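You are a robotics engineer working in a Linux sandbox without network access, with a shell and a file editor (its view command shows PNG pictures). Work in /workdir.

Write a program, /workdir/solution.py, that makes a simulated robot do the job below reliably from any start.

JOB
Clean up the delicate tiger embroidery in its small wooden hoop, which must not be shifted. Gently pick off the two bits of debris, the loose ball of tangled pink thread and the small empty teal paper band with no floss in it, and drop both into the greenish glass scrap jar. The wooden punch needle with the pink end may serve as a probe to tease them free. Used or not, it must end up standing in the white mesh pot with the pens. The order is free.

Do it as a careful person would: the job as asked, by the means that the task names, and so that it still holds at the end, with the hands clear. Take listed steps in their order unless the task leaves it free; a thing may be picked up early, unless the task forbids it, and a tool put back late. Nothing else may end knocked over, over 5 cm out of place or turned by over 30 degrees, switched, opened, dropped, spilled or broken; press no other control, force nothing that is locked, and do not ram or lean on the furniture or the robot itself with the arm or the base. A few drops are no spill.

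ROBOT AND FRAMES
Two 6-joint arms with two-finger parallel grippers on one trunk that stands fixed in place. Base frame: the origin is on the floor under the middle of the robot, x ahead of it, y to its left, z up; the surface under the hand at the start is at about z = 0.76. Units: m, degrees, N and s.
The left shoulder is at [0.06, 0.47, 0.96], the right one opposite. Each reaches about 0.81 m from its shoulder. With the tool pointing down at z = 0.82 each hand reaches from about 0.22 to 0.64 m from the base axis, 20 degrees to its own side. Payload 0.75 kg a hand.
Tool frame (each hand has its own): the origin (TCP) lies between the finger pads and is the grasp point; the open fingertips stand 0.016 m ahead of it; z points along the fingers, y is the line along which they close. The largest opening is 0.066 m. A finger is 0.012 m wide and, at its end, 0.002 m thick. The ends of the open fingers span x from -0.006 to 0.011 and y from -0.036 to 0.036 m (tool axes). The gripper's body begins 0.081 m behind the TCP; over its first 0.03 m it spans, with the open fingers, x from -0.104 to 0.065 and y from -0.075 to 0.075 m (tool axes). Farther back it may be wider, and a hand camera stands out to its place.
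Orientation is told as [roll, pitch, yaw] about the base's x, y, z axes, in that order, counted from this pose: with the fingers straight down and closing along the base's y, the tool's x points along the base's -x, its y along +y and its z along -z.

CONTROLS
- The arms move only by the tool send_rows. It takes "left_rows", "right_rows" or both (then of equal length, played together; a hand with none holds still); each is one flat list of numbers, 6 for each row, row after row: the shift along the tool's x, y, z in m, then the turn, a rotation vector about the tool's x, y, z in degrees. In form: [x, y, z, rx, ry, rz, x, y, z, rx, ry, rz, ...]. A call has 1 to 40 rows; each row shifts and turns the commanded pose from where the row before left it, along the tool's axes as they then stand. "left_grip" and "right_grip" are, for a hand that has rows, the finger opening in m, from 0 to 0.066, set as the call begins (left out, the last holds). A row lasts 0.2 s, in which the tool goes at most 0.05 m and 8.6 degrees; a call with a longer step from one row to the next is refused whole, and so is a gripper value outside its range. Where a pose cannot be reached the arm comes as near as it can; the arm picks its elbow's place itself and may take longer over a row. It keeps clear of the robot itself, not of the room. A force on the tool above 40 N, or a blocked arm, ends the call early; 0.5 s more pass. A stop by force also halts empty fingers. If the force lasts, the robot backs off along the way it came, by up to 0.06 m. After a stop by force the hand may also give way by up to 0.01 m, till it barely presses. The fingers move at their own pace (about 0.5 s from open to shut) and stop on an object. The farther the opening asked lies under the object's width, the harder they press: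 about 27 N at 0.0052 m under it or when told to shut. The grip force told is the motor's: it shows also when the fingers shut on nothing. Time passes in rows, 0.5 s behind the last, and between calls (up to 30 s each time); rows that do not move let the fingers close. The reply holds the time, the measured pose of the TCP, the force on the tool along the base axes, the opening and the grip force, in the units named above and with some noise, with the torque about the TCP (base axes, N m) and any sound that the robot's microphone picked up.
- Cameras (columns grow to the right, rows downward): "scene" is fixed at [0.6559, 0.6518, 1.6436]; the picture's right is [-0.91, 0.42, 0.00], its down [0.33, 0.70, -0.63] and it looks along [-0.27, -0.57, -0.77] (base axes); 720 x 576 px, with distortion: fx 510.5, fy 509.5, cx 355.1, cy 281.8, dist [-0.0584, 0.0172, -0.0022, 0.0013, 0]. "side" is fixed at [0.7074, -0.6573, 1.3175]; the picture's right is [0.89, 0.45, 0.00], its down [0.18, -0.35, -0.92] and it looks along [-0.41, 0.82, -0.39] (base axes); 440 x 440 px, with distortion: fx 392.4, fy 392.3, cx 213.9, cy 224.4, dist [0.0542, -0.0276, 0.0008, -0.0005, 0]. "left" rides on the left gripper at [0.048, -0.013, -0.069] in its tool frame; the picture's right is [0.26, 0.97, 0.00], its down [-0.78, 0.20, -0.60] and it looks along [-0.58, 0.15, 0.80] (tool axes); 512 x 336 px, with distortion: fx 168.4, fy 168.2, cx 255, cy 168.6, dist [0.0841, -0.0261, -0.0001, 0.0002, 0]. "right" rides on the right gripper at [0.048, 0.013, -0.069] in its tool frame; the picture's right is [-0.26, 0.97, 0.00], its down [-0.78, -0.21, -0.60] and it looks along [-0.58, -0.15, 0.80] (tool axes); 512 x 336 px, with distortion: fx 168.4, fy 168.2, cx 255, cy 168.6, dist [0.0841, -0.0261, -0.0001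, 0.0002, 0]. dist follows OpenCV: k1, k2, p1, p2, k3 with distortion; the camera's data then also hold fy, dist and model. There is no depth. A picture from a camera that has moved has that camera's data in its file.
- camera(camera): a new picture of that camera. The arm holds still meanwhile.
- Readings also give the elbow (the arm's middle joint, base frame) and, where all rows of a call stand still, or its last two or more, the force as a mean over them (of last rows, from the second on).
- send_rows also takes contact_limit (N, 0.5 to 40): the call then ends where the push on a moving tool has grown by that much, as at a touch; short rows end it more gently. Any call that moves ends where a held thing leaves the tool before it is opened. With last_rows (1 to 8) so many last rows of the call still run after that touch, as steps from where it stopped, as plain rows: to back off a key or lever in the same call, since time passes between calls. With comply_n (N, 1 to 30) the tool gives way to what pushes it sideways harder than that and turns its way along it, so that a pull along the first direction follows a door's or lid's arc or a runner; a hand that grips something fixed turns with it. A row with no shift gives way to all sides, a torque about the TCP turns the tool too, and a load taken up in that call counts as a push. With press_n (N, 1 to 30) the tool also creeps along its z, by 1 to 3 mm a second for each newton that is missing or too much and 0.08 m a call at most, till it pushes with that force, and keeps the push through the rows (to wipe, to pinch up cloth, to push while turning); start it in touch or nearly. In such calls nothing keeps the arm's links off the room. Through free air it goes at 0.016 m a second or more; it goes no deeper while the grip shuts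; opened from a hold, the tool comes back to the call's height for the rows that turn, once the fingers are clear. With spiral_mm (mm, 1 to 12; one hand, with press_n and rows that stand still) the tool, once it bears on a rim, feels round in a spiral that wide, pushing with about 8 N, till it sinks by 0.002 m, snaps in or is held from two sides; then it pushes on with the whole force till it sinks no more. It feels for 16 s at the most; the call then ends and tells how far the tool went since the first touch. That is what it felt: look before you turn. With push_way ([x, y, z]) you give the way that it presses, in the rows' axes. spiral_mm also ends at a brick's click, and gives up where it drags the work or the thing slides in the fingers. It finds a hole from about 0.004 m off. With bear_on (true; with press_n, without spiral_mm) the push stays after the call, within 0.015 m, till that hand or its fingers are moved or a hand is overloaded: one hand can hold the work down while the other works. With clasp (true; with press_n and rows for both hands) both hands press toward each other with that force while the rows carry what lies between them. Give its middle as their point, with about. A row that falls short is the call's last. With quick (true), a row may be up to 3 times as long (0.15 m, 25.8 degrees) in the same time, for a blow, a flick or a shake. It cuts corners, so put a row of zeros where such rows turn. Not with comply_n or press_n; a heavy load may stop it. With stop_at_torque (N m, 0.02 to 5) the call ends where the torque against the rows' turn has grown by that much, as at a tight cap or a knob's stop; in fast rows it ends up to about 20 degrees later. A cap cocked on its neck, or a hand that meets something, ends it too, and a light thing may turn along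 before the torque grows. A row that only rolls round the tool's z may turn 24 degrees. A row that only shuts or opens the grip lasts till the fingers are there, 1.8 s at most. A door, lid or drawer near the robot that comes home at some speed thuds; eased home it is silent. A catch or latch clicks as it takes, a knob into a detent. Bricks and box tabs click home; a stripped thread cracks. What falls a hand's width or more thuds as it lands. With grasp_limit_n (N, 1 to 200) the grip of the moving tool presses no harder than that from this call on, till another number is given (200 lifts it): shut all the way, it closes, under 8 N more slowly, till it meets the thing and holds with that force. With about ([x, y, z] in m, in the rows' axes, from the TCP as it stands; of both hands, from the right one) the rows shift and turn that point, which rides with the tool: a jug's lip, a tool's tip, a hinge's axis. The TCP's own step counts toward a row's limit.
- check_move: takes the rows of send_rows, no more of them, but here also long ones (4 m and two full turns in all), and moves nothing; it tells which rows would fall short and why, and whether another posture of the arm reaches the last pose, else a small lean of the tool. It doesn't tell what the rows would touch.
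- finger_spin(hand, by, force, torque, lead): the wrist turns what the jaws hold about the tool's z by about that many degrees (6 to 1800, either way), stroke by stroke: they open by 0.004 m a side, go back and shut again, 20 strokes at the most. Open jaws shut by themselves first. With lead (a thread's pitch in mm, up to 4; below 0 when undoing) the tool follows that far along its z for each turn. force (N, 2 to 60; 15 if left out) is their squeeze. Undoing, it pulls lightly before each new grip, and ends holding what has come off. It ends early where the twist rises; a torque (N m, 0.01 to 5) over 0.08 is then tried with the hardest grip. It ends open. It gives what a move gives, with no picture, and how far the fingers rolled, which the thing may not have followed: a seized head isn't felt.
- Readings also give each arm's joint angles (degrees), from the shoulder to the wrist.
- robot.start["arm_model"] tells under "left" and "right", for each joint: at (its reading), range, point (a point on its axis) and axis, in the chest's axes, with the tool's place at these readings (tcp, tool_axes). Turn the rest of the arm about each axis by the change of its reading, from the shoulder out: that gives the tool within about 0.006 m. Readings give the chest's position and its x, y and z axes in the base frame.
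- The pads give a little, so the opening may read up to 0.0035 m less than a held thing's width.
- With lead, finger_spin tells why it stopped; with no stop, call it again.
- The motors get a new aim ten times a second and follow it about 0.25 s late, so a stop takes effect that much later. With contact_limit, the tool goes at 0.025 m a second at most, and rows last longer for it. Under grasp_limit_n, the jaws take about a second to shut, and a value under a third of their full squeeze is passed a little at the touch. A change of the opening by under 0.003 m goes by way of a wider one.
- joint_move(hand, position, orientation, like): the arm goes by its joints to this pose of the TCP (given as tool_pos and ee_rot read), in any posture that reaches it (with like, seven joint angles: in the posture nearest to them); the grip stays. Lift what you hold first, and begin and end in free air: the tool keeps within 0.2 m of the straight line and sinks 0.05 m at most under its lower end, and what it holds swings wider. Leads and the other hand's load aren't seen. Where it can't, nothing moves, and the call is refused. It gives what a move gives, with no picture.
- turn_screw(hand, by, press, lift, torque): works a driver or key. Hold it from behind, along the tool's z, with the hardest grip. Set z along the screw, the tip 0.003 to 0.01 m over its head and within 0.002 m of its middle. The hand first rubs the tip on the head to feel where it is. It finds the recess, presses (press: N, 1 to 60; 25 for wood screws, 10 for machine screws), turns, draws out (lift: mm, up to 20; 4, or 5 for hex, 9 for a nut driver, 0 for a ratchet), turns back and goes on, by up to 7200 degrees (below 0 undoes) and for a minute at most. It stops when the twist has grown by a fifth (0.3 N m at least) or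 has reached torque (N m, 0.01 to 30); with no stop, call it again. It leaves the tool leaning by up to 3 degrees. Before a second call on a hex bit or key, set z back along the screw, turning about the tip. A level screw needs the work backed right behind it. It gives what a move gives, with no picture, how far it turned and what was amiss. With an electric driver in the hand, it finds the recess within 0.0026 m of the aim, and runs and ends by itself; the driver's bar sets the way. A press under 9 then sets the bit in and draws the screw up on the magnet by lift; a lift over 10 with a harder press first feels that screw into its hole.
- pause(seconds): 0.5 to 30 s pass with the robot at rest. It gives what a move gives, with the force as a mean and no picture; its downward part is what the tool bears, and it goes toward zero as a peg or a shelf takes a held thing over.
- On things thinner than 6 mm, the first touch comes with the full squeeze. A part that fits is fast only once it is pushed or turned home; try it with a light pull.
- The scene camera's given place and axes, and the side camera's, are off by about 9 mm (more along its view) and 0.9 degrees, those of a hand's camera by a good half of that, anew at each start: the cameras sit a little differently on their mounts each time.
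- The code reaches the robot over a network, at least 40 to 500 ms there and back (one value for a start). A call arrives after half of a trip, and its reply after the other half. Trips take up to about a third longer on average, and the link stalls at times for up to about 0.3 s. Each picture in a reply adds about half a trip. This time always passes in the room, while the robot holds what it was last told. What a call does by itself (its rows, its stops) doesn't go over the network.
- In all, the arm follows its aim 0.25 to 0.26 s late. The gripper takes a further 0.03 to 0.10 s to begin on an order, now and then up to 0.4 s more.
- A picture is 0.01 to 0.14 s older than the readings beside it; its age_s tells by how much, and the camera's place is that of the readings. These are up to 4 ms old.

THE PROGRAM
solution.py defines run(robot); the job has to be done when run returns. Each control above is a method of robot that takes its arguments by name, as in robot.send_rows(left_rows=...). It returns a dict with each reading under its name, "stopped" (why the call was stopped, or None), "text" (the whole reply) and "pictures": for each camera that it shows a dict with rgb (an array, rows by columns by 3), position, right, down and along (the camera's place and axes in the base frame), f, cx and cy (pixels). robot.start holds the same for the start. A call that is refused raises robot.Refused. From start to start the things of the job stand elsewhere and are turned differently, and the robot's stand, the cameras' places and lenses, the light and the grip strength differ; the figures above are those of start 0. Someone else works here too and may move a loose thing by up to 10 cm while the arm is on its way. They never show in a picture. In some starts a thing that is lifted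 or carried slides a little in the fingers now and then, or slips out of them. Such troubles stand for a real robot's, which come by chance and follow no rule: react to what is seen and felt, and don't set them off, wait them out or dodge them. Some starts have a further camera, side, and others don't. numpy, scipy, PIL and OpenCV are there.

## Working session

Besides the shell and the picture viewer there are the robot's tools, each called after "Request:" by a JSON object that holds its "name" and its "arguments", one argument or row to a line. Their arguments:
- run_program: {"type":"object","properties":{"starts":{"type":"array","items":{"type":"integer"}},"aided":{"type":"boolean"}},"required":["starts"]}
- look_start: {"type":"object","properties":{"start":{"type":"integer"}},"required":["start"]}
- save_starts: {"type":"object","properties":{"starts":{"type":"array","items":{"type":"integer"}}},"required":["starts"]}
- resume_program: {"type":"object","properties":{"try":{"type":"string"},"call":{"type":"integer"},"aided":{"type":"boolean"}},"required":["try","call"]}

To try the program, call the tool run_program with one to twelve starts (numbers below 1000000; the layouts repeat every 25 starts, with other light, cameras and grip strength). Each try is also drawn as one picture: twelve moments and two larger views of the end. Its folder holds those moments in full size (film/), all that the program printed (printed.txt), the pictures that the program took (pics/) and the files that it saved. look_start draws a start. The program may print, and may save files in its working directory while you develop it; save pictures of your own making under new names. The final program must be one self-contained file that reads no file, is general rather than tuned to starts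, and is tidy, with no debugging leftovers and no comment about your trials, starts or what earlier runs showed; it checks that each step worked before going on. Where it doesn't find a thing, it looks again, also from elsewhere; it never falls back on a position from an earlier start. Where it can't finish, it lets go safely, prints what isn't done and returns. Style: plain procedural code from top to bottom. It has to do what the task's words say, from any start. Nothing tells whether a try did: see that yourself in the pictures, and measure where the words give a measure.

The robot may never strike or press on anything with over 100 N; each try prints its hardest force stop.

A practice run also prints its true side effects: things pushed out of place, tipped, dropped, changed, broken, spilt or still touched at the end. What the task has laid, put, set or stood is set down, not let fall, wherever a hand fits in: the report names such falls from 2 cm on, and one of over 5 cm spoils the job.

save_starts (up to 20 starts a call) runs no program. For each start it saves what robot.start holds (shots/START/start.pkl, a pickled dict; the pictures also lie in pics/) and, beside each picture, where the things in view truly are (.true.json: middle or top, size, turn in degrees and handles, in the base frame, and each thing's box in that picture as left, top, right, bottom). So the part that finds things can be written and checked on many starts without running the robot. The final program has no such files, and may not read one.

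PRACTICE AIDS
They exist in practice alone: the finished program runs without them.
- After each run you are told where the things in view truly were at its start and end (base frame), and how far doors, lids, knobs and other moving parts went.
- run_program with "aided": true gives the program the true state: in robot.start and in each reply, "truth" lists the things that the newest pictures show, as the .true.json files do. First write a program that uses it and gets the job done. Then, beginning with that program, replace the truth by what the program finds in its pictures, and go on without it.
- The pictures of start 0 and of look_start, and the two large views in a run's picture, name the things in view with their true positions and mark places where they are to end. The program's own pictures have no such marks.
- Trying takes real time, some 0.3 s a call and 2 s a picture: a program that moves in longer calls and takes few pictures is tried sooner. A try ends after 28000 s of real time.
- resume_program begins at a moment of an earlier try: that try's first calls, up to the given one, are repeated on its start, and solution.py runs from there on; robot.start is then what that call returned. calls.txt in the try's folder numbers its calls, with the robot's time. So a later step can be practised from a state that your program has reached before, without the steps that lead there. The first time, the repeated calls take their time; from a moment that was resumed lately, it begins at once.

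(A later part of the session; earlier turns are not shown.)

```bash
cd /workdir && ls && cat parts/a_head.py parts/d_arm.py
```

```text
dev
out
parts
pics
runs
shots
solution.py
start0
"""Pick two bits of debris off an embroidery into the scrap jar; stand the punch needle in the pen pot.

The arms' readings are some degrees and millimetres off, so every fine step is guided by pictures:
each hand camera is calibrated on its own fingertips, and the things are measured by their outlines.
Lengths are in metres and joint angles in degrees.
"""
from itertools import combinations

import cv2
import numpy as np
from scipy.ndimage import gaussian_filter1d, map_coordinates
from scipy.optimize import least_squares
from scipy.spatial.transform import Rotation

HANDS = ("left", "right")
UP = np.array([0.0, 0.0, 1.0])
TABLE_Z = 0.76
WORK_MIDDLE, WORK_SPAN = np.array([0.5, 0.1, TABLE_Z]), 0.5

# Round things: image to search in, image to measure in, least contrast, least rating, and rings as
# (radius, height, is a line). A ring that is no line is an edge at which the image falls outward.
ROUND = {
    "hoop": ("linen", "white", 0.05, 0.45, [(0.0500, 0.013, False)]),
    "jar": ("glass", "green", 0.008, 0.42, [(0.0317, 0.0845, True), (0.0353, 0.006, False)]),
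    "pot": ("mesh", "cool", 0.008, 0.45, [(0.0390, 0.0960, True), (0.0417, 0.008, False)]),
}
HOOP_INNER, HOOP_CLOTH = 0.050, 0.0133
JAR_RADIUS, JAR_TOP = 0.037, 0.086
POT_RADIUS, POT_INNER, POT_FLOOR, POT_TOP = 0.040, 0.037, 0.002, 0.098
PEN_LENGTH, PEN_RADIUS = 0.142, 0.0055
BULK = {"hoop": (0.054, 0.013), "jar": (JAR_RADIUS, JAR_TOP), "pot": (0.052, 0.128)}  # radius and height to keep out of

# The punch needle: radius by distance from its pink end.
NEEDLE_LENGTH = 0.128
NEEDLE_AT = np.array([0.0, 0.003, 0.023, 0.024, 0.050, 0.073, 0.088, 0.104, 0.105, 0.128])
NEEDLE_RADIUS = np.array([0.0065, 0.0089, 0.0089, 0.0078, 0.0073, 0.0065, 0.0078, 0.003, 0.0015, 0.001])
NEEDLE_HELD_AT, NEEDLE_OPENING, NEEDLE_RELEASE, NEEDLE_GAP = 0.011, 0.032, 0.026, 0.010

# Debris: colour, height of its middle, least and most area from above, and the opening to which the fingers
# close while it lies on the embroidery. Squeezed there, the soft tangle would press on the stitches.
DEBRIS = {
    "thread tangle": ("pink", 0.008, (1.8e-4, 9e-4), 0.021),
    "paper band": ("teal", 0.003, (1.2e-4, 9e-4), 0.0),
}
PINCH_OPENING, PINCH_GAP, PINCH_FORCE, FULL_FORCE = 0.038, 0.0027, 6, 200
IN_JAR, SNAG_TILT = 25, 0.06

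# The gripper in tool axes: the fingertips' edge, and the slopes of a finger's two visible edges.
TIP_Z, TIP_FRONT, TIP_BACK, PAD_X = 0.016, 0.0086, -0.0017, 0.003
FRONT_EDGE, BACK_EDGE = np.array([0.195, 0.446, -1.0]), np.array([-0.328, 0.080, -1.0])
OPEN = 0.066

# The arms: links, usable joint ranges, and how far a joint's command runs ahead of it, falling and rising.
SHOULDER = {"left": np.array([0.06, 0.47, 0.96]), "right": np.array([0.06, -0.47, 0.96])}
UPPER_ARM, FOREARM, HAND_LENGTH, WRIST_REACH = 0.3059, 0.3, 0.2, 0.583
WRIST_AXES = np.array([[0.0, 0.0, -1.0], [0.0, 1.0, 0.0], [1.0, 0.0, 0.0]])
JOINT_LOW, JOINT_HIGH = np.array([-110, 10, 32, -165, 20, -165]), np.array([110, 130, 145, 165, 122, 165])
LEAD_FALLING, LEAD_RISING = np.array([-0.1, -0.5, -0.55, -0.15, -0.25, -0.15]), np.array([0.1, 1.3, 0.2, 0.15, 0.25, 0.15])
JOINT_SLACK, SHOULDER_JOINT = np.array([0.12, 0.5, 0.4, 0.35, 0.35, 0.6]), np.array([0, 1, 0, 0, 0, 0])
LEAD_RESTING = (LEAD_FALLING + LEAD_RISING) / 2
TOUCH_FORCE, STALL = 8.5, 0.02
DOWN = np.diag([-1.0, 1.0, -1.0])
TRAVEL_Z, FAR_OFF, STAND_OFF = 0.96, 0.065, 0.024
ATTEMPTS = 10


# ---------------------------------------------------------------- geometry

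def unit(v):
    return v / np.maximum(np.linalg.norm(v, axis=-1, keepdims=True), 1e-12)


def turn(vector):
    return Rotation.from_rotvec(vector).as_matrix()


def swing(a, b):
    """The shortest rotation that takes direction a to direction b."""
    axis = np.cross(a, b)
    return turn(unit(axis) * np.arctan2(np.linalg.norm(axis), a @ b))


def heading(angle):
    return np.stack([np.cos(angle), np.sin(angle), np.zeros_like(angle)], -1)


def grid(*ranges):
    return np.stack(np.meshgrid(*ranges, indexing="ij"), -1).reshape(-1, len(ranges))


def ramp(value, low, high):
    return np.clip((value - low) / (high - low), 0, 1)


def flat_distance(a, b):
    return np.linalg.norm((a - b)[..., :2], axis=-1)


def segment_distance(points, a, b):
    share = np.clip((points - a) @ (b - a) / ((b - a) @ (b - a)), 0, 1)
    return np.linalg.norm(points - a - share[..., None] * (b - a), axis=-1)


# ---------------------------------------------------------------- the arms

def joints(hand, place, axes):
    """Joint angles for tool poses: azimuth, upper arm's rise, elbow's bend, and the wrist's three."""
    wrist = place - HAND_LENGTH * axes[..., 2] - SHOULDER[hand]
    reach = np.clip(np.linalg.norm(wrist, axis=-1), 0.05, WRIST_REACH)
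    azimuth = np.arctan2(wrist[..., 1], wrist[..., 0])
    rise = np.arcsin(unit(wrist)[..., 2]) + np.arccos((UPPER_ARM ** 2 + reach ** 2 - FOREARM ** 2) / (2 * UPPER_ARM * reach))
    bend = np.arccos((reach ** 2 - UPPER_ARM ** 2 - FOREARM ** 2) / (2 * UPPER_ARM * FOREARM))
    forearm = Rotation.from_euler("ZY", np.stack([azimuth, bend - rise], -1))
    m = forearm.inv().as_matrix() @ axes @ WRIST_AXES
    return np.degrees(np.stack([azimuth, rise, bend, np.arctan2(m[..., 1, 0], -m[..., 2, 0]),
                                np.arccos(np.clip(m[..., 0, 0], -1, 1)), np.arctan2(m[..., 0, 1], m[..., 0, 2])], -1))


def tool_at(hand, angles):
    """The tool's place and axes at these joint angles."""
    upper, forearm = (Rotation.from_euler("ZY", [angles[0], bend - angles[1]], degrees=True).as_matrix()
                      for bend in (0, angles[2]))
    axes = forearm @ Rotation.from_euler("XYX", angles[3:], degrees=True).as_matrix() @ WRIST_AXES.T
    return SHOULDER[hand] + UPPER_ARM * upper[:, 0] + FOREARM * forearm[:, 0] + HAND_LENGTH * axes[:, 2], axes


def joint_room(hand, place, axes):
    """How many degrees the tightest joint has left at these poses; below zero they are out of reach."""
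    angles = joints(hand, place, axes)
    return np.minimum(angles - JOINT_LOW, JOINT_HIGH - angles).min(-1)


def pose(rig, hand):
    reading = rig["reading"]
    return (np.array(reading[hand + "_tool_pos"]),
            Rotation.from_euler("xyz", reading[hand + "_ee_rot"], degrees=True).as_matrix() @ DOWN)


def opening(rig, hand):
    return rig["reading"][hand + "_grip_width"]


def holds(rig, hand):
    return rig["shut"][hand] and opening(rig, hand) > 0.003


def send(rig, hand, rows, **options):
    """Play rows on one hand. After a stop, which leaves no lead in the command, the fingers get time to settle."""
    rig["reading"] = rig["robot"].send_rows(**{hand + "_rows": np.ravel(rows).tolist()}, **options)
    if not rig["reading"]["stopped"]:
        return True
    rig["lead"][hand], rig["reading"] = np.zeros(6), rig["robot"].pause(seconds=1.0)
    return False


def grip(rig, hand, width, force=None):
    """Open the fingers, or close them with this force. All joints are eased, so the tool neither presses nor sinks."""
    shift_lead(rig, hand, LEAD_RESTING)
    rig["shut"][hand] = force is not None
    send(rig, hand, np.zeros((2, 6)), grasp_limit_n=force or FULL_FORCE, **{hand + "_grip": float(min(width, OPEN))})


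def rows_through(hand, aims):
    """Rows that take the commanded pose through these joint angles, and two that let the arm come to rest."""
    (place, axes), rows = tool_at(hand, aims[0]), []
    for next_place, next_axes in (tool_at(hand, aim) for aim in aims[1:]):
        shift, twist = next_place - place, Rotation.from_matrix(axes.T @ next_axes).as_rotvec()
        parts = 1 + int(max(np.linalg.norm(shift) / 0.045, np.linalg.norm(twist) / 0.14))
        rows += [np.r_[shift @ axes @ turn(twist * part / parts), np.degrees(twist)] / parts for part in range(parts)]
        place, axes = next_place, next_axes
    return rows + [np.zeros(6)] * 2


def drive(rig, hand, place, axes, pace=0.03):
    """Move in a straight line from the measured pose, leading each joint through its friction's dead band.

    The pace is the length of a row. Returns False if the move was stopped.
    """
    here, turned = pose(rig, hand)
    first, last, lead = joints(hand, here, turned), joints(hand, place, axes), rig["lead"][hand]
    last = np.where(((last - first) * lead < 0) & (abs(last - first) < JOINT_SLACK), first, last)
    shift, before, aims = tool_at(hand, last)[0] - here, first, [first + lead]
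    count = 2 + int(max(np.linalg.norm(shift) / pace, abs(last - first).max() / (150 * pace)))
    for share in np.linspace(0, 1, count + 1)[1:]:
        angles = joints(hand, here + share * shift, tool_at(hand, first + share * (last - first))[1])
        rate = (angles - before) * count
        before, lead = angles, np.where(abs(rate) < JOINT_SLACK, lead, np.where(rate > 0, LEAD_RISING, LEAD_FALLING))
        aims.append(angles + lead)
    rig["lead"][hand], rows = lead, rows_through(hand, aims)
    return all(send(rig, hand, rows[start:start + 40]) for start in range(0, len(rows), 40))


def shift_lead(rig, hand, lead):
    """Change by how much the joints' commands run ahead of them. Returns False if that was stopped."""
    angles, before, rig["lead"][hand] = joints(hand, *pose(rig, hand)), rig["lead"][hand], lead
    return np.allclose(before, lead) or send(rig, hand, rows_through(hand, [angles + before, angles + lead])[:-1])


def sinking(hand, place):
    """The way that the tool goes from this place, for each unit of height, when the shoulder lowers it."""
    arm = place - SHOULDER[hand]
    return np.r_[arm[:2] * arm[2] / (arm[:2] @ arm[:2]), -1]


def sink(rig, hand, level):
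    """Lower the tool by the shoulder alone, in small steps, till it is at this level or touches something.

    The other joints rest in the middle of their dead bands meanwhile. Returns whether the level was reached.
    """
    shift_lead(rig, hand, np.where(SHOULDER_JOINT, rig["lead"][hand], LEAD_RESTING))
    per_degree = np.radians(flat_distance(pose(rig, hand)[0], SHOULDER[hand]))
    slack = (rig["lead"][hand] - LEAD_FALLING) @ SHOULDER_JOINT * per_degree
    while pose(rig, hand)[0][2] > level + 0.001:
        if slack < (-0.002 if rig["reading"][hand + "_ft_force"][2] > TOUCH_FORCE else -STALL):
            note("touch", slack, rig["reading"][hand + "_ft_force"][2], pose(rig, hand)[0][2] - level)
            return False
        step = np.clip(0.5 * (pose(rig, hand)[0][2] - level), 0.0008, 0.003) + np.clip(0.4 * slack, 0, 0.004)
        before = joints(hand, *pose(rig, hand))
        if not shift_lead(rig, hand, rig["lead"][hand] - SHOULDER_JOINT * step / per_degree):
            return False
        gone = (before - joints(hand, *pose(rig, hand))) @ SHOULDER_JOINT * per_degree
        slack = 0.0 if gone > 0.0016 else slack - step + gone
        rig["lead"][hand] = np.where(SHOULDER_JOINT, LEAD_FALLING + slack / per_degree, rig["lead"][hand])
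    return True


def settle(rig, hand, level):
    """Sink to a level, or to a touch, and come to rest there. Returns how far above the level the tool stays."""
    for _ in range(4):
        free = sink(rig, hand, level)
        shift_lead(rig, hand, LEAD_RESTING)
        note("eased", free, pose(rig, hand)[0][2] - level)
        if not free or pose(rig, hand)[0][2] < level + 0.0016:
            break
    return pose(rig, hand)[0][2] - level


def rise(rig, hand, height):
    """Raise the tool by the shoulder alone, as it then does not dip first."""
    place, axes = pose(rig, hand)
    raised = SHOULDER_JOINT * np.degrees(height / flat_distance(place, SHOULDER[hand]))
    drive(rig, hand, *tool_at(hand, joints(hand, place, axes) + raised), 0.004)


def close_in(rig, hand, thing, plan, aim, find):
    """Bring the hand over a thing, picture by picture, till sinking will meet it.

    plan(thing) chooses a grasp or None, aim(thing, grasp) gives the tool's pose for it, and
    find(view, thing, span) the thing in a newer view. Returns the thing and the grasp's level, or None twice.
    """
    for tried, stand_off in enumerate([FAR_OFF] + [STAND_OFF] * 6):
        grasp = plan(thing) if tried < 2 else grasp
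        if grasp is None:
            break
        place, axes = aim(thing, grasp)
        if not travel(rig, hand, place - stand_off * sinking(hand, place), axes, pace=0.004 + stand_off / 4):
            break
        for tolerance in (0.003, 0.0042):
            thing = find(look(rig, hand), thing, 0.025 + stand_off)
            if thing is None:
                return None, None
            place = aim(thing, grasp)[0]
            offset = pose(rig, hand)[0] - place
            note("off", stand_off, offset[2], offset + offset[2] * sinking(hand, place), rig["reading"][hand + "_ee_rot"], joints(hand, *pose(rig, hand)))
            if not tried or np.linalg.norm(offset + offset[2] * sinking(hand, place)) > tolerance + 0.0003 * tried:
                break
            if offset[2] < 0.014:
                return thing, place[2]
            sink(rig, hand, place[2] + 0.009)
    return None, None


def travel(rig, hand, place, axes, height=TRAVEL_Z, pace=0.03):
    """Go up, across above everything on the table, and down to a pose. Returns False if stopped."""
    here, turned = pose(rig, hand)
    across = flat_distance(here, place) > 0.04 or Rotation.from_matrix(turned.T @ axes).magnitude() > 0.7
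    if across and here[2] < height - 0.015 and not drive(rig, hand, np.r_[here[:2], height], turned):
        return False
    if across and place[2] < height and not drive(rig, hand, np.r_[place[:2], height], axes):
        return False
    return drive(rig, hand, place, axes, pace)


def park(rig, hand):
    place = SHOULDER[hand] + [0.26, 0.0, 0.09]
    if np.linalg.norm(pose(rig, hand)[0] - place) > 0.04:
        travel(rig, hand, place, DOWN)


def take(rig, hand, width, force):
    """Close the fingers, and note from where they take what they hold."""
    grip(rig, hand, width, force)
    rig["taken from"][hand] = pose(rig, hand)


def put_back(rig, hand):
    """Set down whatever the hand still holds where it came from."""
    if holds(rig, hand):
        place, axes = rig["taken from"][hand]
        if travel(rig, hand, place - 0.012 * sinking(hand, place), axes, 1.02):
            sink(rig, hand, place[2] + 0.001)
        grip(rig, hand, opening(rig, hand) + 0.012)
        rise(rig, hand, 0.03)


def gripper_points(width):
    """Points all over the fingers and the gripper's body, in tool axes."""
    back, across, outward, side = grid(np.linspace(0, 0.097, 20), np.linspace(0, 1, 4), [0, 0.5, 1], [-1, 1]).T
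    taper = np.minimum(back, 0.066)
    fingers = np.column_stack([(TIP_FRONT + 0.24 * taper) * across + (-0.004 - 0.46 * taper) * (1 - across),
                               side * (width / 2 + outward * (0.002 + 0.32 * taper)), TIP_Z - back])
    rail = grid([-0.035, 0, 0.035], np.linspace(-0.075, 0.075, 9), [-0.081, -0.11])
    housing = grid([-0.104, -0.08, -0.055, 0.065], np.linspace(-0.04, 0.04, 5), [-0.081, -0.11, -0.14])
    camera = grid([0.03, 0.065], np.linspace(-0.03, 0.03, 4), [-0.062])
    wrist = grid([-0.045, 0, 0.045], [-0.045, 0, 0.045], np.linspace(-0.26, -0.14, 5))
    return np.concatenate([fingers, rail, housing, camera, wrist])


def clearance(points, cylinders):
    """How far each set of points stays from upright cylinders, given as (foot, radius, height)."""
    least = np.ones(points.shape[:-2])
    for foot, radius, height in cylinders:
        gap = np.maximum(flat_distance(points, foot) - radius, points[..., 2] - foot[2] - height)
        least = np.minimum(least, gap.min(-1))
    return least


def placed(points, places, axes):
    return places[..., None, :] + points @ np.swapaxes(axes, -1, -2)


def reaching_down(forward, pitch, roll=0.0):
    """Tool axes whose fingers close across `forward`, pitched toward it and then rolled about it (radians)."""
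    across = np.cross(UP, forward)
    level = np.stack([-forward, across, np.broadcast_to(-UP, across.shape)], -1)
    return turn(np.asarray(roll)[..., None] * forward) @ turn(-np.asarray(pitch)[..., None] * across) @ level


# ---------------------------------------------------------------- looking

def hand_view(rig, hand, picture):
    """A hand camera's view from its true mount, which is measured at the first chance."""
    view = make_view(picture)
    told_place, told_axes = rig["told mount"][hand]
    axes = view["axes"] @ told_axes.T
    place = view["place"] - axes @ told_place
    if rig["mount"][hand] is None and opening(rig, hand) > 0.04:
        rig["mount"][hand] = find_mount(dict(view, place=told_place, axes=told_axes), opening(rig, hand))
    true_place, true_axes = rig["mount"][hand] or rig["told mount"][hand]
    return dict(view, place=place + axes @ true_place, axes=axes @ true_axes, slack=0.07)


def look(rig, camera):
    picture = rig["robot"].camera(camera=camera)["pictures"][camera]
    return hand_view(rig, camera, picture) if camera in HANDS else make_view(picture)


def set_up(robot):
    """What the program keeps track of: readings, the state of each hand, and where things are known to be."""
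    rig = {"robot": robot, "reading": robot.start, "known": {}, "first views": [],
           "fixed": [camera for camera in robot.start["pictures"] if camera not in HANDS],
           "lead": {}, "shut": {}, "taken from": {}, "told mount": {}, "mount": {}}
    for hand in HANDS:
        view, (place, axes) = make_view(robot.start["pictures"][hand]), pose(rig, hand)
        rig["told mount"][hand] = (view["place"] - place) @ axes, axes.T @ view["axes"]
        rig["lead"][hand], rig["shut"][hand], rig["mount"][hand] = np.zeros(6), False, None
        hand_view(rig, hand, robot.start["pictures"][hand])
    return rig


def nearest_hand(place):
    return min(HANDS, key=lambda hand: flat_distance(place, SHOULDER[hand]))


def other(hand):
    return HANDS[1 - HANDS.index(hand)]


def above(hand, place):
    """Axes for a tool at this place: as steep as the arm reaches with ease."""
    axes = reaching_down(unit((place - SHOULDER[hand]) * [1, 1, 0]), np.radians(np.arange(0, 60, 3.0)))
    return axes[np.minimum(joint_room(hand, place, axes), 12).argmax()]


def hover(rig, hand, target, height):
    """A view from the hand as it points at a place from this far above; None if the move was stopped."""
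    axes = above(hand, target + height * UP)
    return look(rig, hand) if travel(rig, hand, target + height * axes[:, 2] / axes[2, 2], axes) else None


def views_all_over(rig):
    """Views of the whole table: from the fixed cameras, then from both hands at several places."""
    for hand in HANDS:
        park(rig, hand)
    for camera in rig["fixed"]:
        yield look(rig, camera)
    for x, y in ((0.45, 0.25), (0.6, 0.35), (0.35, 0.45), (0.45, 0.05), (0.45, -0.1), (0.5, -0.35)):
        target = np.array([x, y, TABLE_Z])
        view = hover(rig, nearest_hand(target), target, 0.26)
        park(rig, nearest_hand(target))
        if view:
            yield view


def locate(rig, name):
    """Search everywhere for a round thing and note roughly where it stands."""
    found = next(filter(None, (find_round(view, name) for view in views_all_over(rig))), None)
    if found:
        rig["known"][name] = np.r_[found["foot"][:2], TABLE_Z]
    return found is not None


def sight(rig, hand, name, height):
    """A view from above a round thing, and the thing in it. If it has left its place, it is searched for."""
    for again in (False, True):
        if (again or name not in rig["known"]) and not locate(rig, name):
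            break
        view = hover(rig, hand, rig["known"][name], height)
        if view is None:
            break
        found = find_round(view, name, rig["known"][name], 0.15)
        if found:
            rig["known"][name] = np.r_[found["foot"][:2], TABLE_Z]
            return view, found
    return None, None


def obstacles(rig, names):
    return [(rig["known"][name], *BULK[name]) for name in names if name in rig["known"]]
```

```bash
cd /workdir && cat parts/e_debris.py parts/g_run.py; cat dev/m2.py; cat dev/build.sh
```

```text
# ---------------------------------------------------------------- the debris

def pinch_place(axes, width, middle, floor):
    """The tool's place with `middle` between the pads and the lowest fingertip level with the point `floor`."""
    tips = grid([TIP_BACK, TIP_FRONT], [-width / 2 - 0.002, width / 2 + 0.002], [TIP_Z])
    place = middle - PAD_X * axes[..., 0]
    excess = placed(tips, place, axes)[..., 2].min(-1) - floor[2]
    return place - (excess / axes[..., 2, 2])[..., None] * axes[..., 2]


def grasp_merit(rig, hand, places, axes, width, avoid):
    """Rates grasps by the room that the joints and the gripper have; minus infinity rules one out."""
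    room = np.minimum(joint_room(hand, places, axes), joint_room(hand, places - 0.05 * axes[..., 2], axes))
    gap, fit = np.zeros(len(places)), room > 0
    gap[fit] = clearance(placed(gripper_points(width), places[fit], axes[fit]), obstacles(rig, avoid))
    return np.where(gap > 0.003, np.minimum(room, 5) + 1000 * np.minimum(gap, 0.015), -np.inf)


def debris_in_hoop(view, hoop, name):
    cloth = hoop["foot"] + HOOP_CLOTH * hoop["up"]
    bits = find_debris(view, name, cloth, HOOP_INNER + 0.015, hoop["up"])
    return next((dict(bit, hoop=hoop) for bit in bits if flat_distance(bit["foot"], cloth) < HOOP_INNER + 0.004), None)


def debris_again(view, bit, span):
    """The same bit of debris in a newer view, or None."""
    if "hoop" in bit:
        hoop = find_round(view, "hoop", bit["hoop"]["foot"], span)
        seen = hoop and debris_in_hoop(view, hoop, bit["name"])
    else:
        seen = next(iter(find_debris(view, bit["name"], bit["foot"], span + 0.015)), None)
    return seen if seen and flat_distance(seen["foot"], bit["foot"]) < span / 2 else None


def debris_grasp(rig, hand, bit):
    """Tool axes for the debris, or None: steep, but with the elbow bent enough to hold still.

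    The fingers close along a side of the band. On the tangle they close along the hoop's rim,
    so as to miss the working threads, which run out to the rim.
    """
    height, width, sides = DEBRIS[bit["name"]][1], PINCH_OPENING, bit["name"] == "paper band"
    yaw, pitch, roll = np.radians(grid(np.arange(0, 360, 90 if sides else 8), np.arange(-30, 46, 3), np.arange(-12, 13, 3))).T
    forward = heading(np.arctan2(bit["way"][1], bit["way"][0]) + yaw)
    axes, foot = reaching_down(forward, pitch, roll), np.r_[bit["foot"][:2], TABLE_Z + HOOP_CLOTH * ("hoop" in bit)]
    places, read = pinch_place(axes, width, foot + height * UP, foot), swing(UP, bit["up"]) @ axes
    merit = grasp_merit(rig, hand, places, read, width, ("jar", "pot") if "hoop" in bit else BULK)
    merit += 3 * forward @ unit(foot - SHOULDER[hand]) - 30 * pitch ** 2 - 50 * abs(roll)
    merit += 0.5 * np.minimum(joints(hand, places, read)[:, 2], 41)
    if "hoop" in bit and not sides:
        merit -= 70 * (np.cross(UP, forward) @ unit(bit["foot"] - bit["hoop"]["foot"] - HOOP_CLOTH * bit["up"])) ** 2
    return axes[merit.argmax()] if np.isfinite(merit.max()) else None


def lift_off(rig, hand, hoop):
    """Lift debris off the embroidery little by little. If the hoop starts to come along, put the debris back."""
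    place = pose(rig, hand)[0]
    for step in range(7):
        rise(rig, hand, 0.012)
        if step == 1:
            grip(rig, hand, 0.0, PINCH_FORCE)
        seen = find_round(look(rig, hand), "hoop", hoop["foot"], 0.04)
        note("lift", pose(rig, hand)[0][2] - place[2], seen and (seen["foot"] - hoop["foot"], np.degrees(np.linalg.norm(seen["up"] - hoop["up"])), seen["rating"]), opening(rig, hand))
        if seen and np.linalg.norm(seen["up"] - hoop["up"]) > SNAG_TILT:
            put_back(rig, hand)
        if not holds(rig, hand):
            break


def pick_debris(rig, hand, bit, lower):
    """Pinch the debris softly and lift it. Returns whether it is held.

    On the embroidery the fingertips stay in the air, but for `lower`. Elsewhere they feel for the table.
    """
    _, height, _, first_pinch = DEBRIS[bit["name"]]

    def aim(bit, level_axes):
        here, tilt = pose(rig, hand)[0], swing(UP, bit["up"])
        foot = here + (bit["foot"] - here) @ tilt
        return pinch_place(level_axes, PINCH_OPENING, foot + height * UP, foot + PINCH_GAP * UP), tilt @ level_axes

    grip(rig, hand, PINCH_OPENING)
    bit, level = close_in(rig, hand, bit, lambda bit: debris_grasp(rig, hand, bit), aim, debris_again)
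    if bit and "hoop" not in bit:
        settle(rig, hand, level - 0.03)
        take(rig, hand, 0.0, PINCH_FORCE)
    elif bit and settle(rig, hand, level - lower) < 0.003 + 2 * lower:
        note("down", bit["name"], PINCH_GAP + pose(rig, hand)[0][2] - level, joints(hand, *pose(rig, hand)))
        take(rig, hand, first_pinch, PINCH_FORCE)
        note("shut", bit["name"], PINCH_GAP + pose(rig, hand)[0][2] - level, opening(rig, hand), rig["reading"][hand + "_finger_force"])
        if holds(rig, hand):
            lift_off(rig, hand, bit["hoop"])
    if not holds(rig, hand):
        grip(rig, hand, max(opening(rig, hand), 0.012))
    rise(rig, hand, 0.02)
    return holds(rig, hand)


def drop_in_jar(rig, hand):
    """Bring what the hand holds into the jar's mouth and let go. Returns False if it did not get there."""
    jar = sight(rig, hand, "jar", 0.20)[1]
    for stand_off in (0.04, 0.002):
        if not (jar and holds(rig, hand)):
            return False
        mouth = jar["foot"] + JAR_TOP * jar["up"]
        axes = above(hand, mouth + 0.05 * UP)
        if not travel(rig, hand, mouth + stand_off * UP - axes @ [PAD_X, 0, TIP_Z], axes, mouth[2] + 0.06):
            return False
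        jar = find_round(look(rig, hand), "jar", mouth, 0.04)
    place, axes = pose(rig, hand)
    note("jar", jar and place + axes @ [PAD_X, 0, TIP_Z] - jar["foot"] - JAR_TOP * jar["up"], jar and jar["rating"])
    if jar is None or flat_distance(place + axes @ [PAD_X, 0, TIP_Z], jar["foot"] + JAR_TOP * jar["up"]) > 0.01:
        return False
    grip(rig, hand, opening(rig, hand) + 0.014)
    return drive(rig, hand, place + 0.05 * UP, axes)


def in_jar(rig, hand, name):
    """Whether the debris's colour shows on the jar's floor. A second look is taken from right above it."""
    grip(rig, hand, OPEN)
    view, jar = sight(rig, hand, "jar", 0.18)
    for again in (False, True):
        if again and jar:
            place, axes = pose(rig, hand)
            aside = np.cross(jar["up"], np.cross(jar["foot"] - view["place"], jar["up"]))
            view = look(rig, hand) if drive(rig, hand, place + 0.8 * aside, axes) else None
            jar = view and find_round(view, "jar", jar["foot"], 0.04)
        if jar:
            redrawn, cells = top_view(view, view[DEBRIS[name][0]], jar["foot"] + 0.012 * UP, JAR_RADIUS, 0.001)
            note("in jar", name, (redrawn[flat_distance(cells, jar["foot"]) < JAR_RADIUS] > 0.5).sum(), jar["rating"], view["place"] - jar["foot"])
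            if (redrawn[flat_distance(cells, jar["foot"]) < JAR_RADIUS] > 0.5).sum() > IN_JAR:
                return True
    return False


def is_stray(rig, hand, view, bit):
    """Whether a blob on the table is debris: new since the first pictures, not the needle's end, and in reach."""
    colour, height = DEBRIS[bit["name"]][:2]
    before = (top_view(first, first[colour], bit["foot"] + height * UP, view["slack"] / 2, 0.002)[0] for first in rig["first views"])
    return (not any((redrawn > 0.5).sum() > 8 for redrawn in before)
            and find_lying_needle(view, bit["foot"], 0.02) is None and debris_grasp(rig, hand, bit) is not None)


def debris_on_table(rig, hand, name):
    """Search everywhere for debris that has fallen or been moved, and see it from close by."""
    for view in views_all_over(rig):
        for bit in find_debris(view, name, WORK_MIDDLE, WORK_SPAN):
            note("candidate", bit, is_stray(rig, hand, view, bit))
            close = is_stray(rig, hand, view, bit) and hover(rig, hand, bit["foot"], 0.13)
            bit = close and debris_again(close, bit, 0.07)
            if bit:
                return bit
    return None


def clear_debris(rig, name):
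    """Move one bit of debris from the hoop to the jar. Returns whether it was seen to lie in there."""
    hand = nearest_hand(rig["known"].get("hoop", WORK_MIDDLE))
    for attempt in range(ATTEMPTS):
        if not holds(rig, hand):
            view, hoop = sight(rig, hand, "hoop", 0.16)
            bit = hoop and debris_in_hoop(view, hoop, name)
            if hoop and not bit and in_jar(rig, hand, name):
                return True
            bit = bit or debris_on_table(rig, hand, name)
            if not bit and attempt > 0:
                break
            if not (bit and pick_debris(rig, hand, bit, min(0.001 * attempt, 0.003))):
                continue
        if drop_in_jar(rig, hand) and in_jar(rig, hand, name):
            return True
    put_back(rig, hand)
    return False


# ---------------------------------------------------------------- the job

def run(robot):
    rig = set_up(robot)
    to_do = {name: f"the {name} is not in the scrap jar" for name in DEBRIS}
    to_do["needle"] = "the punch needle does not stand in the pen pot"
    try:
        for name in ROUND:
            locate(rig, name)
        rig["first views"] = [look(rig, camera) for camera in rig["fixed"]]
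        for name in DEBRIS:
            if clear_debris(rig, name):
                del to_do[name]
        if stand_needle(rig):
            del to_do["needle"]
    except robot.Refused as refusal:
        print("The robot refused a move:", refusal)
    for hand in HANDS:
        put_back(rig, hand)
        park(rig, hand)
    print("Not done: " + "; ".join(to_do.values()) + "." if to_do else "Done.")
def run(robot):
    rig = set_up(robot); h = "left"; name = "thread tangle"
    def tr():
        r = robot.camera(camera="left"); T = r['truth']
        g = lambda n: [t for t in T if t['name'] == n and t['centre'][0] > .6]
        return [t['centre'] for t in g(name) + g('tiger embroidery hoop')], max([t['top_z'] for t in g('parked thread')] + [0])
    locate(rig, "hoop")
    for k in range(4):
        view, hoop = sight(rig, h, "hoop", 0.16); bit = hoop and debris_in_hoop(view, hoop, name)
        if not bit: break
        ok = pick_debris(rig, h, bit, 0); note('T', k, ok, tr())
        if ok:
            place, axes = rig["taken from"][h]
            travel(rig, h, place - 0.02 * sinking(h, place), axes, .8); sink(rig, h, place[2] + 0.005); grip(rig, h, .038); rise(rig, h, .02)
            note('B', k, tr())
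cd /workdir; cat parts/[a-y]_*.py > dev/sol.py
case "$1" in
 final) cp dev/sol.py solution.py;;
 dev) cat dev/sol.py $2 dev/hook.py > solution.py;;
esac
```

```bash
cd /workdir && cat parts/f_needle.py; cat dev/rep2.py; cat dev/calls.py; cat dev/hook.py
```

```text
# ---------------------------------------------------------------- the needle

def watching_pose(rig, hand, azimuth, elevation, distance=0.27):
    """The tool pose from which a hand's camera looks at the pot's mouth, just past its fingertips."""
    camera = rig["told mount"][hand][0]
    toward = -np.cos(elevation) * heading(azimuth) - np.sin(elevation) * UP
    axes = Rotation.align_vectors([toward, np.cross(heading(azimuth), UP)],
                                  [unit([0.018, 0, TIP_Z] - camera), [0, 1, 0]], weights=[100, 1])[0].as_matrix()
    return rig["known"]["pot"] + 0.11 * UP - distance * toward - axes @ camera, axes


def watching_poses(rig, hand):
    """The two poses farthest apart on the hand's side of the pot that it reaches, clear of the other hand."""
    place, axes = pose(rig, other(hand))
    taken, side = place - 0.12 * axes[:, 2], np.sign(SHOULDER[hand][1])
    poses = [watching_pose(rig, hand, *angles) for angles in np.radians(grid(side * np.arange(50, 121, 5), [38, 50]))]
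    poses = [(place, axes) for place, axes in poses
             if joint_room(hand, place, axes) > 3 and flat_distance(place - 0.12 * axes[:, 2], taken) > 0.22]
    return max(combinations(poses, 2), key=lambda pair: np.linalg.norm(pair[0][0] - pair[1][0]), default=poses)


def watch_pot(rig, hand):
    """Views from this hand's watching poses, in the pot's own frame."""
    views = []
    if opening(rig, hand) < OPEN - 0.005:
        grip(rig, hand, OPEN)
    for place, axes in sorted(watching_poses(rig, hand), key=lambda there: np.linalg.norm(there[0] - pose(rig, hand)[0])):
        if not drive(rig, hand, place, axes):
            continue
        view = look(rig, hand)
        pot = find_round(view, "pot", rig["known"]["pot"], 0.15)
        if pot:
            rig["known"]["pot"] = np.r_[(pot["foot"] + POT_TOP * pot["up"])[:2], TABLE_Z]
            views.append(seen_from_pot(view, pot))
    return views


def fixed_pot_views(rig):
    views = [look(rig, camera) for camera in rig["fixed"]]
    pots = [find_round(view, "pot", rig["known"]["pot"], 0.08) for view in views]
    return [seen_from_pot(view, pot) for view, pot in zip(views, pots) if pot]


def needle_pinch(needle, axes):
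    """The tool's place for a grasp on the pink end with the fingertips down on the table."""
    middle = needle["end"] + NEEDLE_HELD_AT * needle["way"]
    return pinch_place(axes, NEEDLE_OPENING, middle, middle - NEEDLE_RADIUS.max() * UP)


def needle_grasp(rig, hand, needle):
    """Axes (or None) and merit of the best grasp. The fingers' slim side faces the tip, as it will the pot's rim."""
    pitch, roll = np.radians(grid(np.arange(-16, 17, 2), np.arange(-16, 17, 2))).T
    axes = reaching_down(-unit(needle["way"] * [1, 1, 0]), pitch, roll)
    merit = grasp_merit(rig, hand, needle_pinch(needle, axes), axes, NEEDLE_OPENING, BULK) - 45 * pitch - 150 * roll ** 2
    return axes[merit.argmax()] if np.isfinite(merit.max()) else None, merit.max()


def pick_needle(rig, hand, needle):
    """Take the lying needle and lift it. Returns its pose in the tool frame, or None."""
    grip(rig, hand, NEEDLE_OPENING)
    view = hover(rig, hand, needle["end"] + 0.03 * needle["way"], 0.15)
    needle = view and find_lying_needle(view, needle["end"], 0.15, 0.5)
    if needle is None:
        return None
    needle, level = close_in(rig, hand, needle, lambda needle: needle_grasp(rig, hand, needle)[0],
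                             lambda needle, axes: (needle_pinch(needle, axes), axes),
                             lambda view, needle, span: find_lying_needle(view, needle["end"], span, 0.3))
    if needle and settle(rig, hand, level - 0.0015) < 0.009:
        take(rig, hand, 0.0, FULL_FORCE)
    place, axes = pose(rig, hand)
    note("shut", needle and place - needle_pinch(needle, axes), opening(rig, hand))
    rise(rig, hand, 0.04)
    if not holds(rig, hand):
        return None
    return {"end": (needle["end"] - place) @ axes * [1, 0, 1], "way": unit(needle["way"] @ axes * [1, 0, 1])}


def pen_gap(points, pens):
    return np.min([np.ones(points.shape[:-1])] + [segment_distance(points, *pen) - PEN_RADIUS for pen in pens], axis=0)


def plan_standing(rig, hand, held, pens):
    """Where the needle is best stood: its tip in the pot's frame and the tool's axes, or None.

    The hand comes from the robot's side. The needle leans away from it, toward a free stretch of the rim.
    """
    azimuth, lean = np.radians(grid(np.sign(-SHOULDER[hand][1]) * np.arange(-20, 61, 5), np.arange(6, 22, 3))).T
    slope = np.arctan2(held["way"][2], held["way"][0])
    axes = reaching_down(heading(azimuth), np.pi / 2 - lean - slope)
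    offsets = axes @ (held["end"] + NEEDLE_LENGTH * held["way"])
    room = joint_room(hand, rig["known"]["pot"] - offsets, axes)
    spots = grid(*[np.arange(-0.03, 0.031, 0.003)] * 2, [POT_FLOOR + NEEDLE_GAP])
    along = np.linspace(0, NEEDLE_LENGTH, 17)
    swept = np.maximum.accumulate(np.interp(NEEDLE_LENGTH - along, NEEDLE_AT, NEEDLE_RADIUS))
    around = [(foot - rig["known"]["pot"], radius, height) for foot, radius, height in obstacles(rig, ["jar"])]
    best, gripper = None, gripper_points(NEEDLE_RELEASE)
    for index in np.flatnonzero(room > 5):
        path = spots[:, None] - along[:, None] * (axes[index] @ held["way"])
        wall_gap = np.where(path[..., 2] < POT_TOP + 0.005, POT_INNER - np.linalg.norm(path[..., :2], axis=-1), 1)
        gap = (np.minimum(wall_gap, pen_gap(path, pens)) - swept).min(1)
        tips, gap, forward = spots[gap > -0.002], gap[gap > -0.002], heading(azimuth[index])
        if not len(tips):
            continue
        body = placed(gripper, tips - offsets[index], axes[index])
        free = np.min([clearance(body, around + [(np.zeros(3), POT_RADIUS, POT_TOP)]),
                       body[..., 2].min(1) - 0.012, pen_gap(body, pens).min(1)], axis=0)
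        fall = np.sqrt(np.maximum((POT_INNER - 0.008) ** 2 - (tips @ np.cross(UP, forward)) ** 2, 0)) - tips @ forward
        fallen = (tips - NEEDLE_GAP * UP)[:, None] + along[:, None] * unit(fall[:, None] * forward + POT_TOP * UP)[:, None]
        merit = (np.minimum(gap, free) + 0.2 * (np.minimum(free, 0.015) + gap) + 1e-4 * min(room[index], 20)
                 + np.minimum((pen_gap(fallen, pens) - swept).min(1), 0) - 0.05 * fall)
        if best is None or merit.max() > best[0]:
            best = merit.max(), tips[merit.argmax()], axes[index], gap[merit.argmax()], free[merit.argmax()], np.degrees([azimuth[index], lean[index]]), room[index]
    note("plan", best and best[:2] + best[3:])
    return best[1:3] if best and best[0] > -0.015 else None


def insert_needle(rig, hand, held, pens):
    """Lower the needle into the pot in stages, measured by the other hand. Returns whether its tip is down.

    The last stretch, on which the mesh hides the needle, goes by the arm's readings.
    """
    plan, pot = plan_standing(rig, hand, held, pens), rig["known"]["pot"]
    if plan is None:
        return False
    tip, axes = plan
    way, span = axes @ held["way"], 0.028

    def goal(short):
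        fixed = swing(axes @ held["way"], way) @ axes
        return pot + tip - (short + NEEDLE_LENGTH) * way - fixed @ held["end"], fixed

    if not travel(rig, hand, *goal(0.125), goal(0.125)[0][2] + 0.025):
        return False
    stages = [0.125, 0.105, 0.05]
    for _ in range(8):
        views = watch_pot(rig, other(hand)) + fixed_pot_views(rig)
        place, axes = pose(rig, hand)
        needle = find_held_needle(views, place + axes @ held["end"] - pot, axes @ held["way"], span)
        if needle is None or not holds(rig, hand) or flat_distance(pot, rig["known"]["pot"]) > 0.02:
            return False
        note("drift", needle["end"] - (place + axes @ held["end"] - pot), needle["way"] - axes @ held["way"])
        held, span = {"end": (pot + needle["end"] - place) @ axes, "way": needle["way"] @ axes}, 0.01
        ends = needle["end"] + np.outer([0, NEEDLE_LENGTH], needle["way"]) - tip
        short, astray = -ends[1] @ way, np.linalg.norm(np.cross(ends, way), axis=1).max()
        note("stage", stages, short, astray, ends[1], joints(hand, place, axes))
        if stages[0] > 0.11 or astray < 0.005:
            stages = stages[1:]
        if not stages:
            break
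        if not drive(rig, hand, *goal(stages[0]), 0.008):
            return False
    else:
        return False
    place, axes = goal(0.0)
    for height in (0.025, 0.01):
        if not drive(rig, hand, *(goal(height) if height > 0.01 else (place - height * sinking(hand, place), axes)), 0.006):
            return False
    sink(rig, hand, place[2])
    note("in", pose(rig, hand)[0] - place, Rotation.from_matrix(pose(rig, hand)[1] @ axes.T).as_rotvec(degrees=True))
    return holds(rig, hand) and np.linalg.norm(pose(rig, hand)[0] - place) < 0.012


def withdraw(rig, hand):
    """Take the hand straight up until a held needle clears the pens."""
    place, axes = pose(rig, hand)
    drive(rig, hand, np.r_[place[:2], max(place[2], TABLE_Z + 0.27)], axes, 0.015)


def needle_stands(rig, hand):
    """Whether this hand and the fixed cameras see the needle standing in the pot."""
    park(rig, other(hand))
    stands = find_standing_needle(watch_pot(rig, hand) + fixed_pot_views(rig))
    park(rig, hand)
    return stands


def survey_pens(rig):
    """The pens' places in the pot, or None if the pot is not found."""
    hand = nearest_hand(rig["known"].get("pot", WORK_MIDDLE))
    view, pot = sight(rig, hand, "pot", 0.22)
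    pens = pot and find_pens([seen_from_pot(view, pot)] + watch_pot(rig, hand))
    note("pens", pens)
    park(rig, hand)
    return pens


def stand_needle(rig):
    """Stand the needle in the pot. Returns whether it was seen to stand there."""
    hand, held, pens = HANDS[0], None, None
    for _ in range(ATTEMPTS):
        if not (held and holds(rig, hand)):
            needle = next(filter(None, map(find_lying_needle, views_all_over(rig))), None)
            pens = survey_pens(rig)
            if pens is None or needle is None:
                return pens is not None and needle_stands(rig, nearest_hand(rig["known"]["pot"]))
            hand = max(HANDS, key=lambda hand: needle_grasp(rig, hand, needle)[1])
            note("hand", hand, needle, [needle_grasp(rig, hand, needle)[1] for hand in HANDS])
            held = pick_needle(rig, hand, needle)
            note("in hand", held)
            if held is None:
                continue
        if insert_needle(rig, hand, held, pens):
            grip(rig, hand, NEEDLE_RELEASE)
            place, axes = pose(rig, hand)
            drive(rig, hand, place - 0.05 * axes[:, 2] + 0.015 * UP, axes, 0.006)
            withdraw(rig, hand)
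            if needle_stands(rig, other(hand)):
                return True
        withdraw(rig, hand)
        park(rig, other(hand))
    put_back(rig, hand)
    return False


import sys,glob,pickle,numpy as np
for f in sorted(glob.glob('runs/%s*/log.pkl'%sys.argv[1])):
    log,N=pickle.load(open(f,'rb')); o=[]
    for n in N:
        if n[1]=='shut': o.append('| gap %.1f w %.1f F %.1f'%(n[3]*1e3,n[4]*1e3,n[5]))
        if n[1]=='touch': o.append('touch')
        if n[1] in 'TB':
            c,top=n[-1];o.append('%s%s %s top %d'%(n[1],'' if n[1]=='B' or n[3] else '-FAIL',' '.join('%d,%d'%(p[0]*1e3+.5,p[1]*1e3+.5) for p in (c[-1:] if n[1]=='T' else c[:1])),top*1e3-772.5))
    print(f[9:-8],*o)
from data import *
log,N=pickle.load(open(f'runs/{sys.argv[1]}/log.pkl','rb'))
for i in range(int(sys.argv[2]),min(len(log),int(sys.argv[3])+1)):
    n,kw,r=log[i]
    if n!='send_rows': print(i,n,kw);continue
    h='left' if 'left_rows' in kw else 'right';rows=np.reshape(kw[h+'_rows'],(-1,6))
    print(i,h[0],len(rows),(rows.sum(0)*[1e3,1e3,1e3,1,1,1]).round(1),(np.array(r[h+'_tool_pos'])*1e3).round(1),r[h+'_ee_rot'],joints(h,np.array(r[h+'_tool_pos']),rot(r[h+'_ee_rot'])).round(1),r[h+'_grip_width'],r[h+'_finger_force'],r[h+'_ft_force'],r['stopped'] or '')


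# ---- development hook (never in the final file)
import pickle as _pk, time as _tm
np.set_printoptions(suppress=True, linewidth=200, precision=4)
_run = run
class _Spy:
    def __init__(s, robot): s.r = robot; s.start = robot.start; s.Refused = robot.Refused; s.log = [('start', {}, robot.start)]
    def fill(s):
        s.start = dict(s.start); s.start['pictures'] = dict(s.start.get('pictures') or {})
        for c in ('left', 'right', 'scene'):
            if c not in s.start['pictures']: s.start['pictures'][c] = s.r.camera(camera=c)['pictures'][c]
        s.log = [('start', {}, s.start)]
    def __getattr__(s, n):
        f = getattr(s.r, n)
        def g(**kw):
            r = f(**kw); s.log.append((n, kw, r))
            if r.get('stopped'): print('  STOP', len(s.log) - 1, r['stopped'][:110]); _pk.dump((s.log, _NOTES), open('log.pkl', 'wb'))
            return r
        return g
def run(robot):
    s = _Spy(robot); s.fill(); _SPY.append(s)
    try: _run(s)
    finally: _pk.dump((s.log, _NOTES), open('log.pkl', 'wb'))
_NOTES = []
def _f(x):
    if isinstance(x, dict): return '{' + ' '.join(k + ':' + _f(v) for k, v in x.items()) + '}'
    if isinstance(x, (list, tuple)) and x and not all(map(np.isscalar, x)): return '(' + ' '.join(map(_f, x)) + ')'
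    if isinstance(x, (np.ndarray, list, tuple)): return '[' + ' '.join('%.4g' % round(v, 4) for v in np.ravel(x)) + ']'
    return '%.4g' % x if isinstance(x, (float, np.floating)) else str(x)
def note(*a):
    _NOTES.append((len(_SPY[0].log) - 1,) + a)
    with open('notes.txt', 'a') as f: f.write('%d ' % (len(_SPY[0].log) - 1) + ' '.join(map(_f, a)) + '\n')
_SPY = []
```

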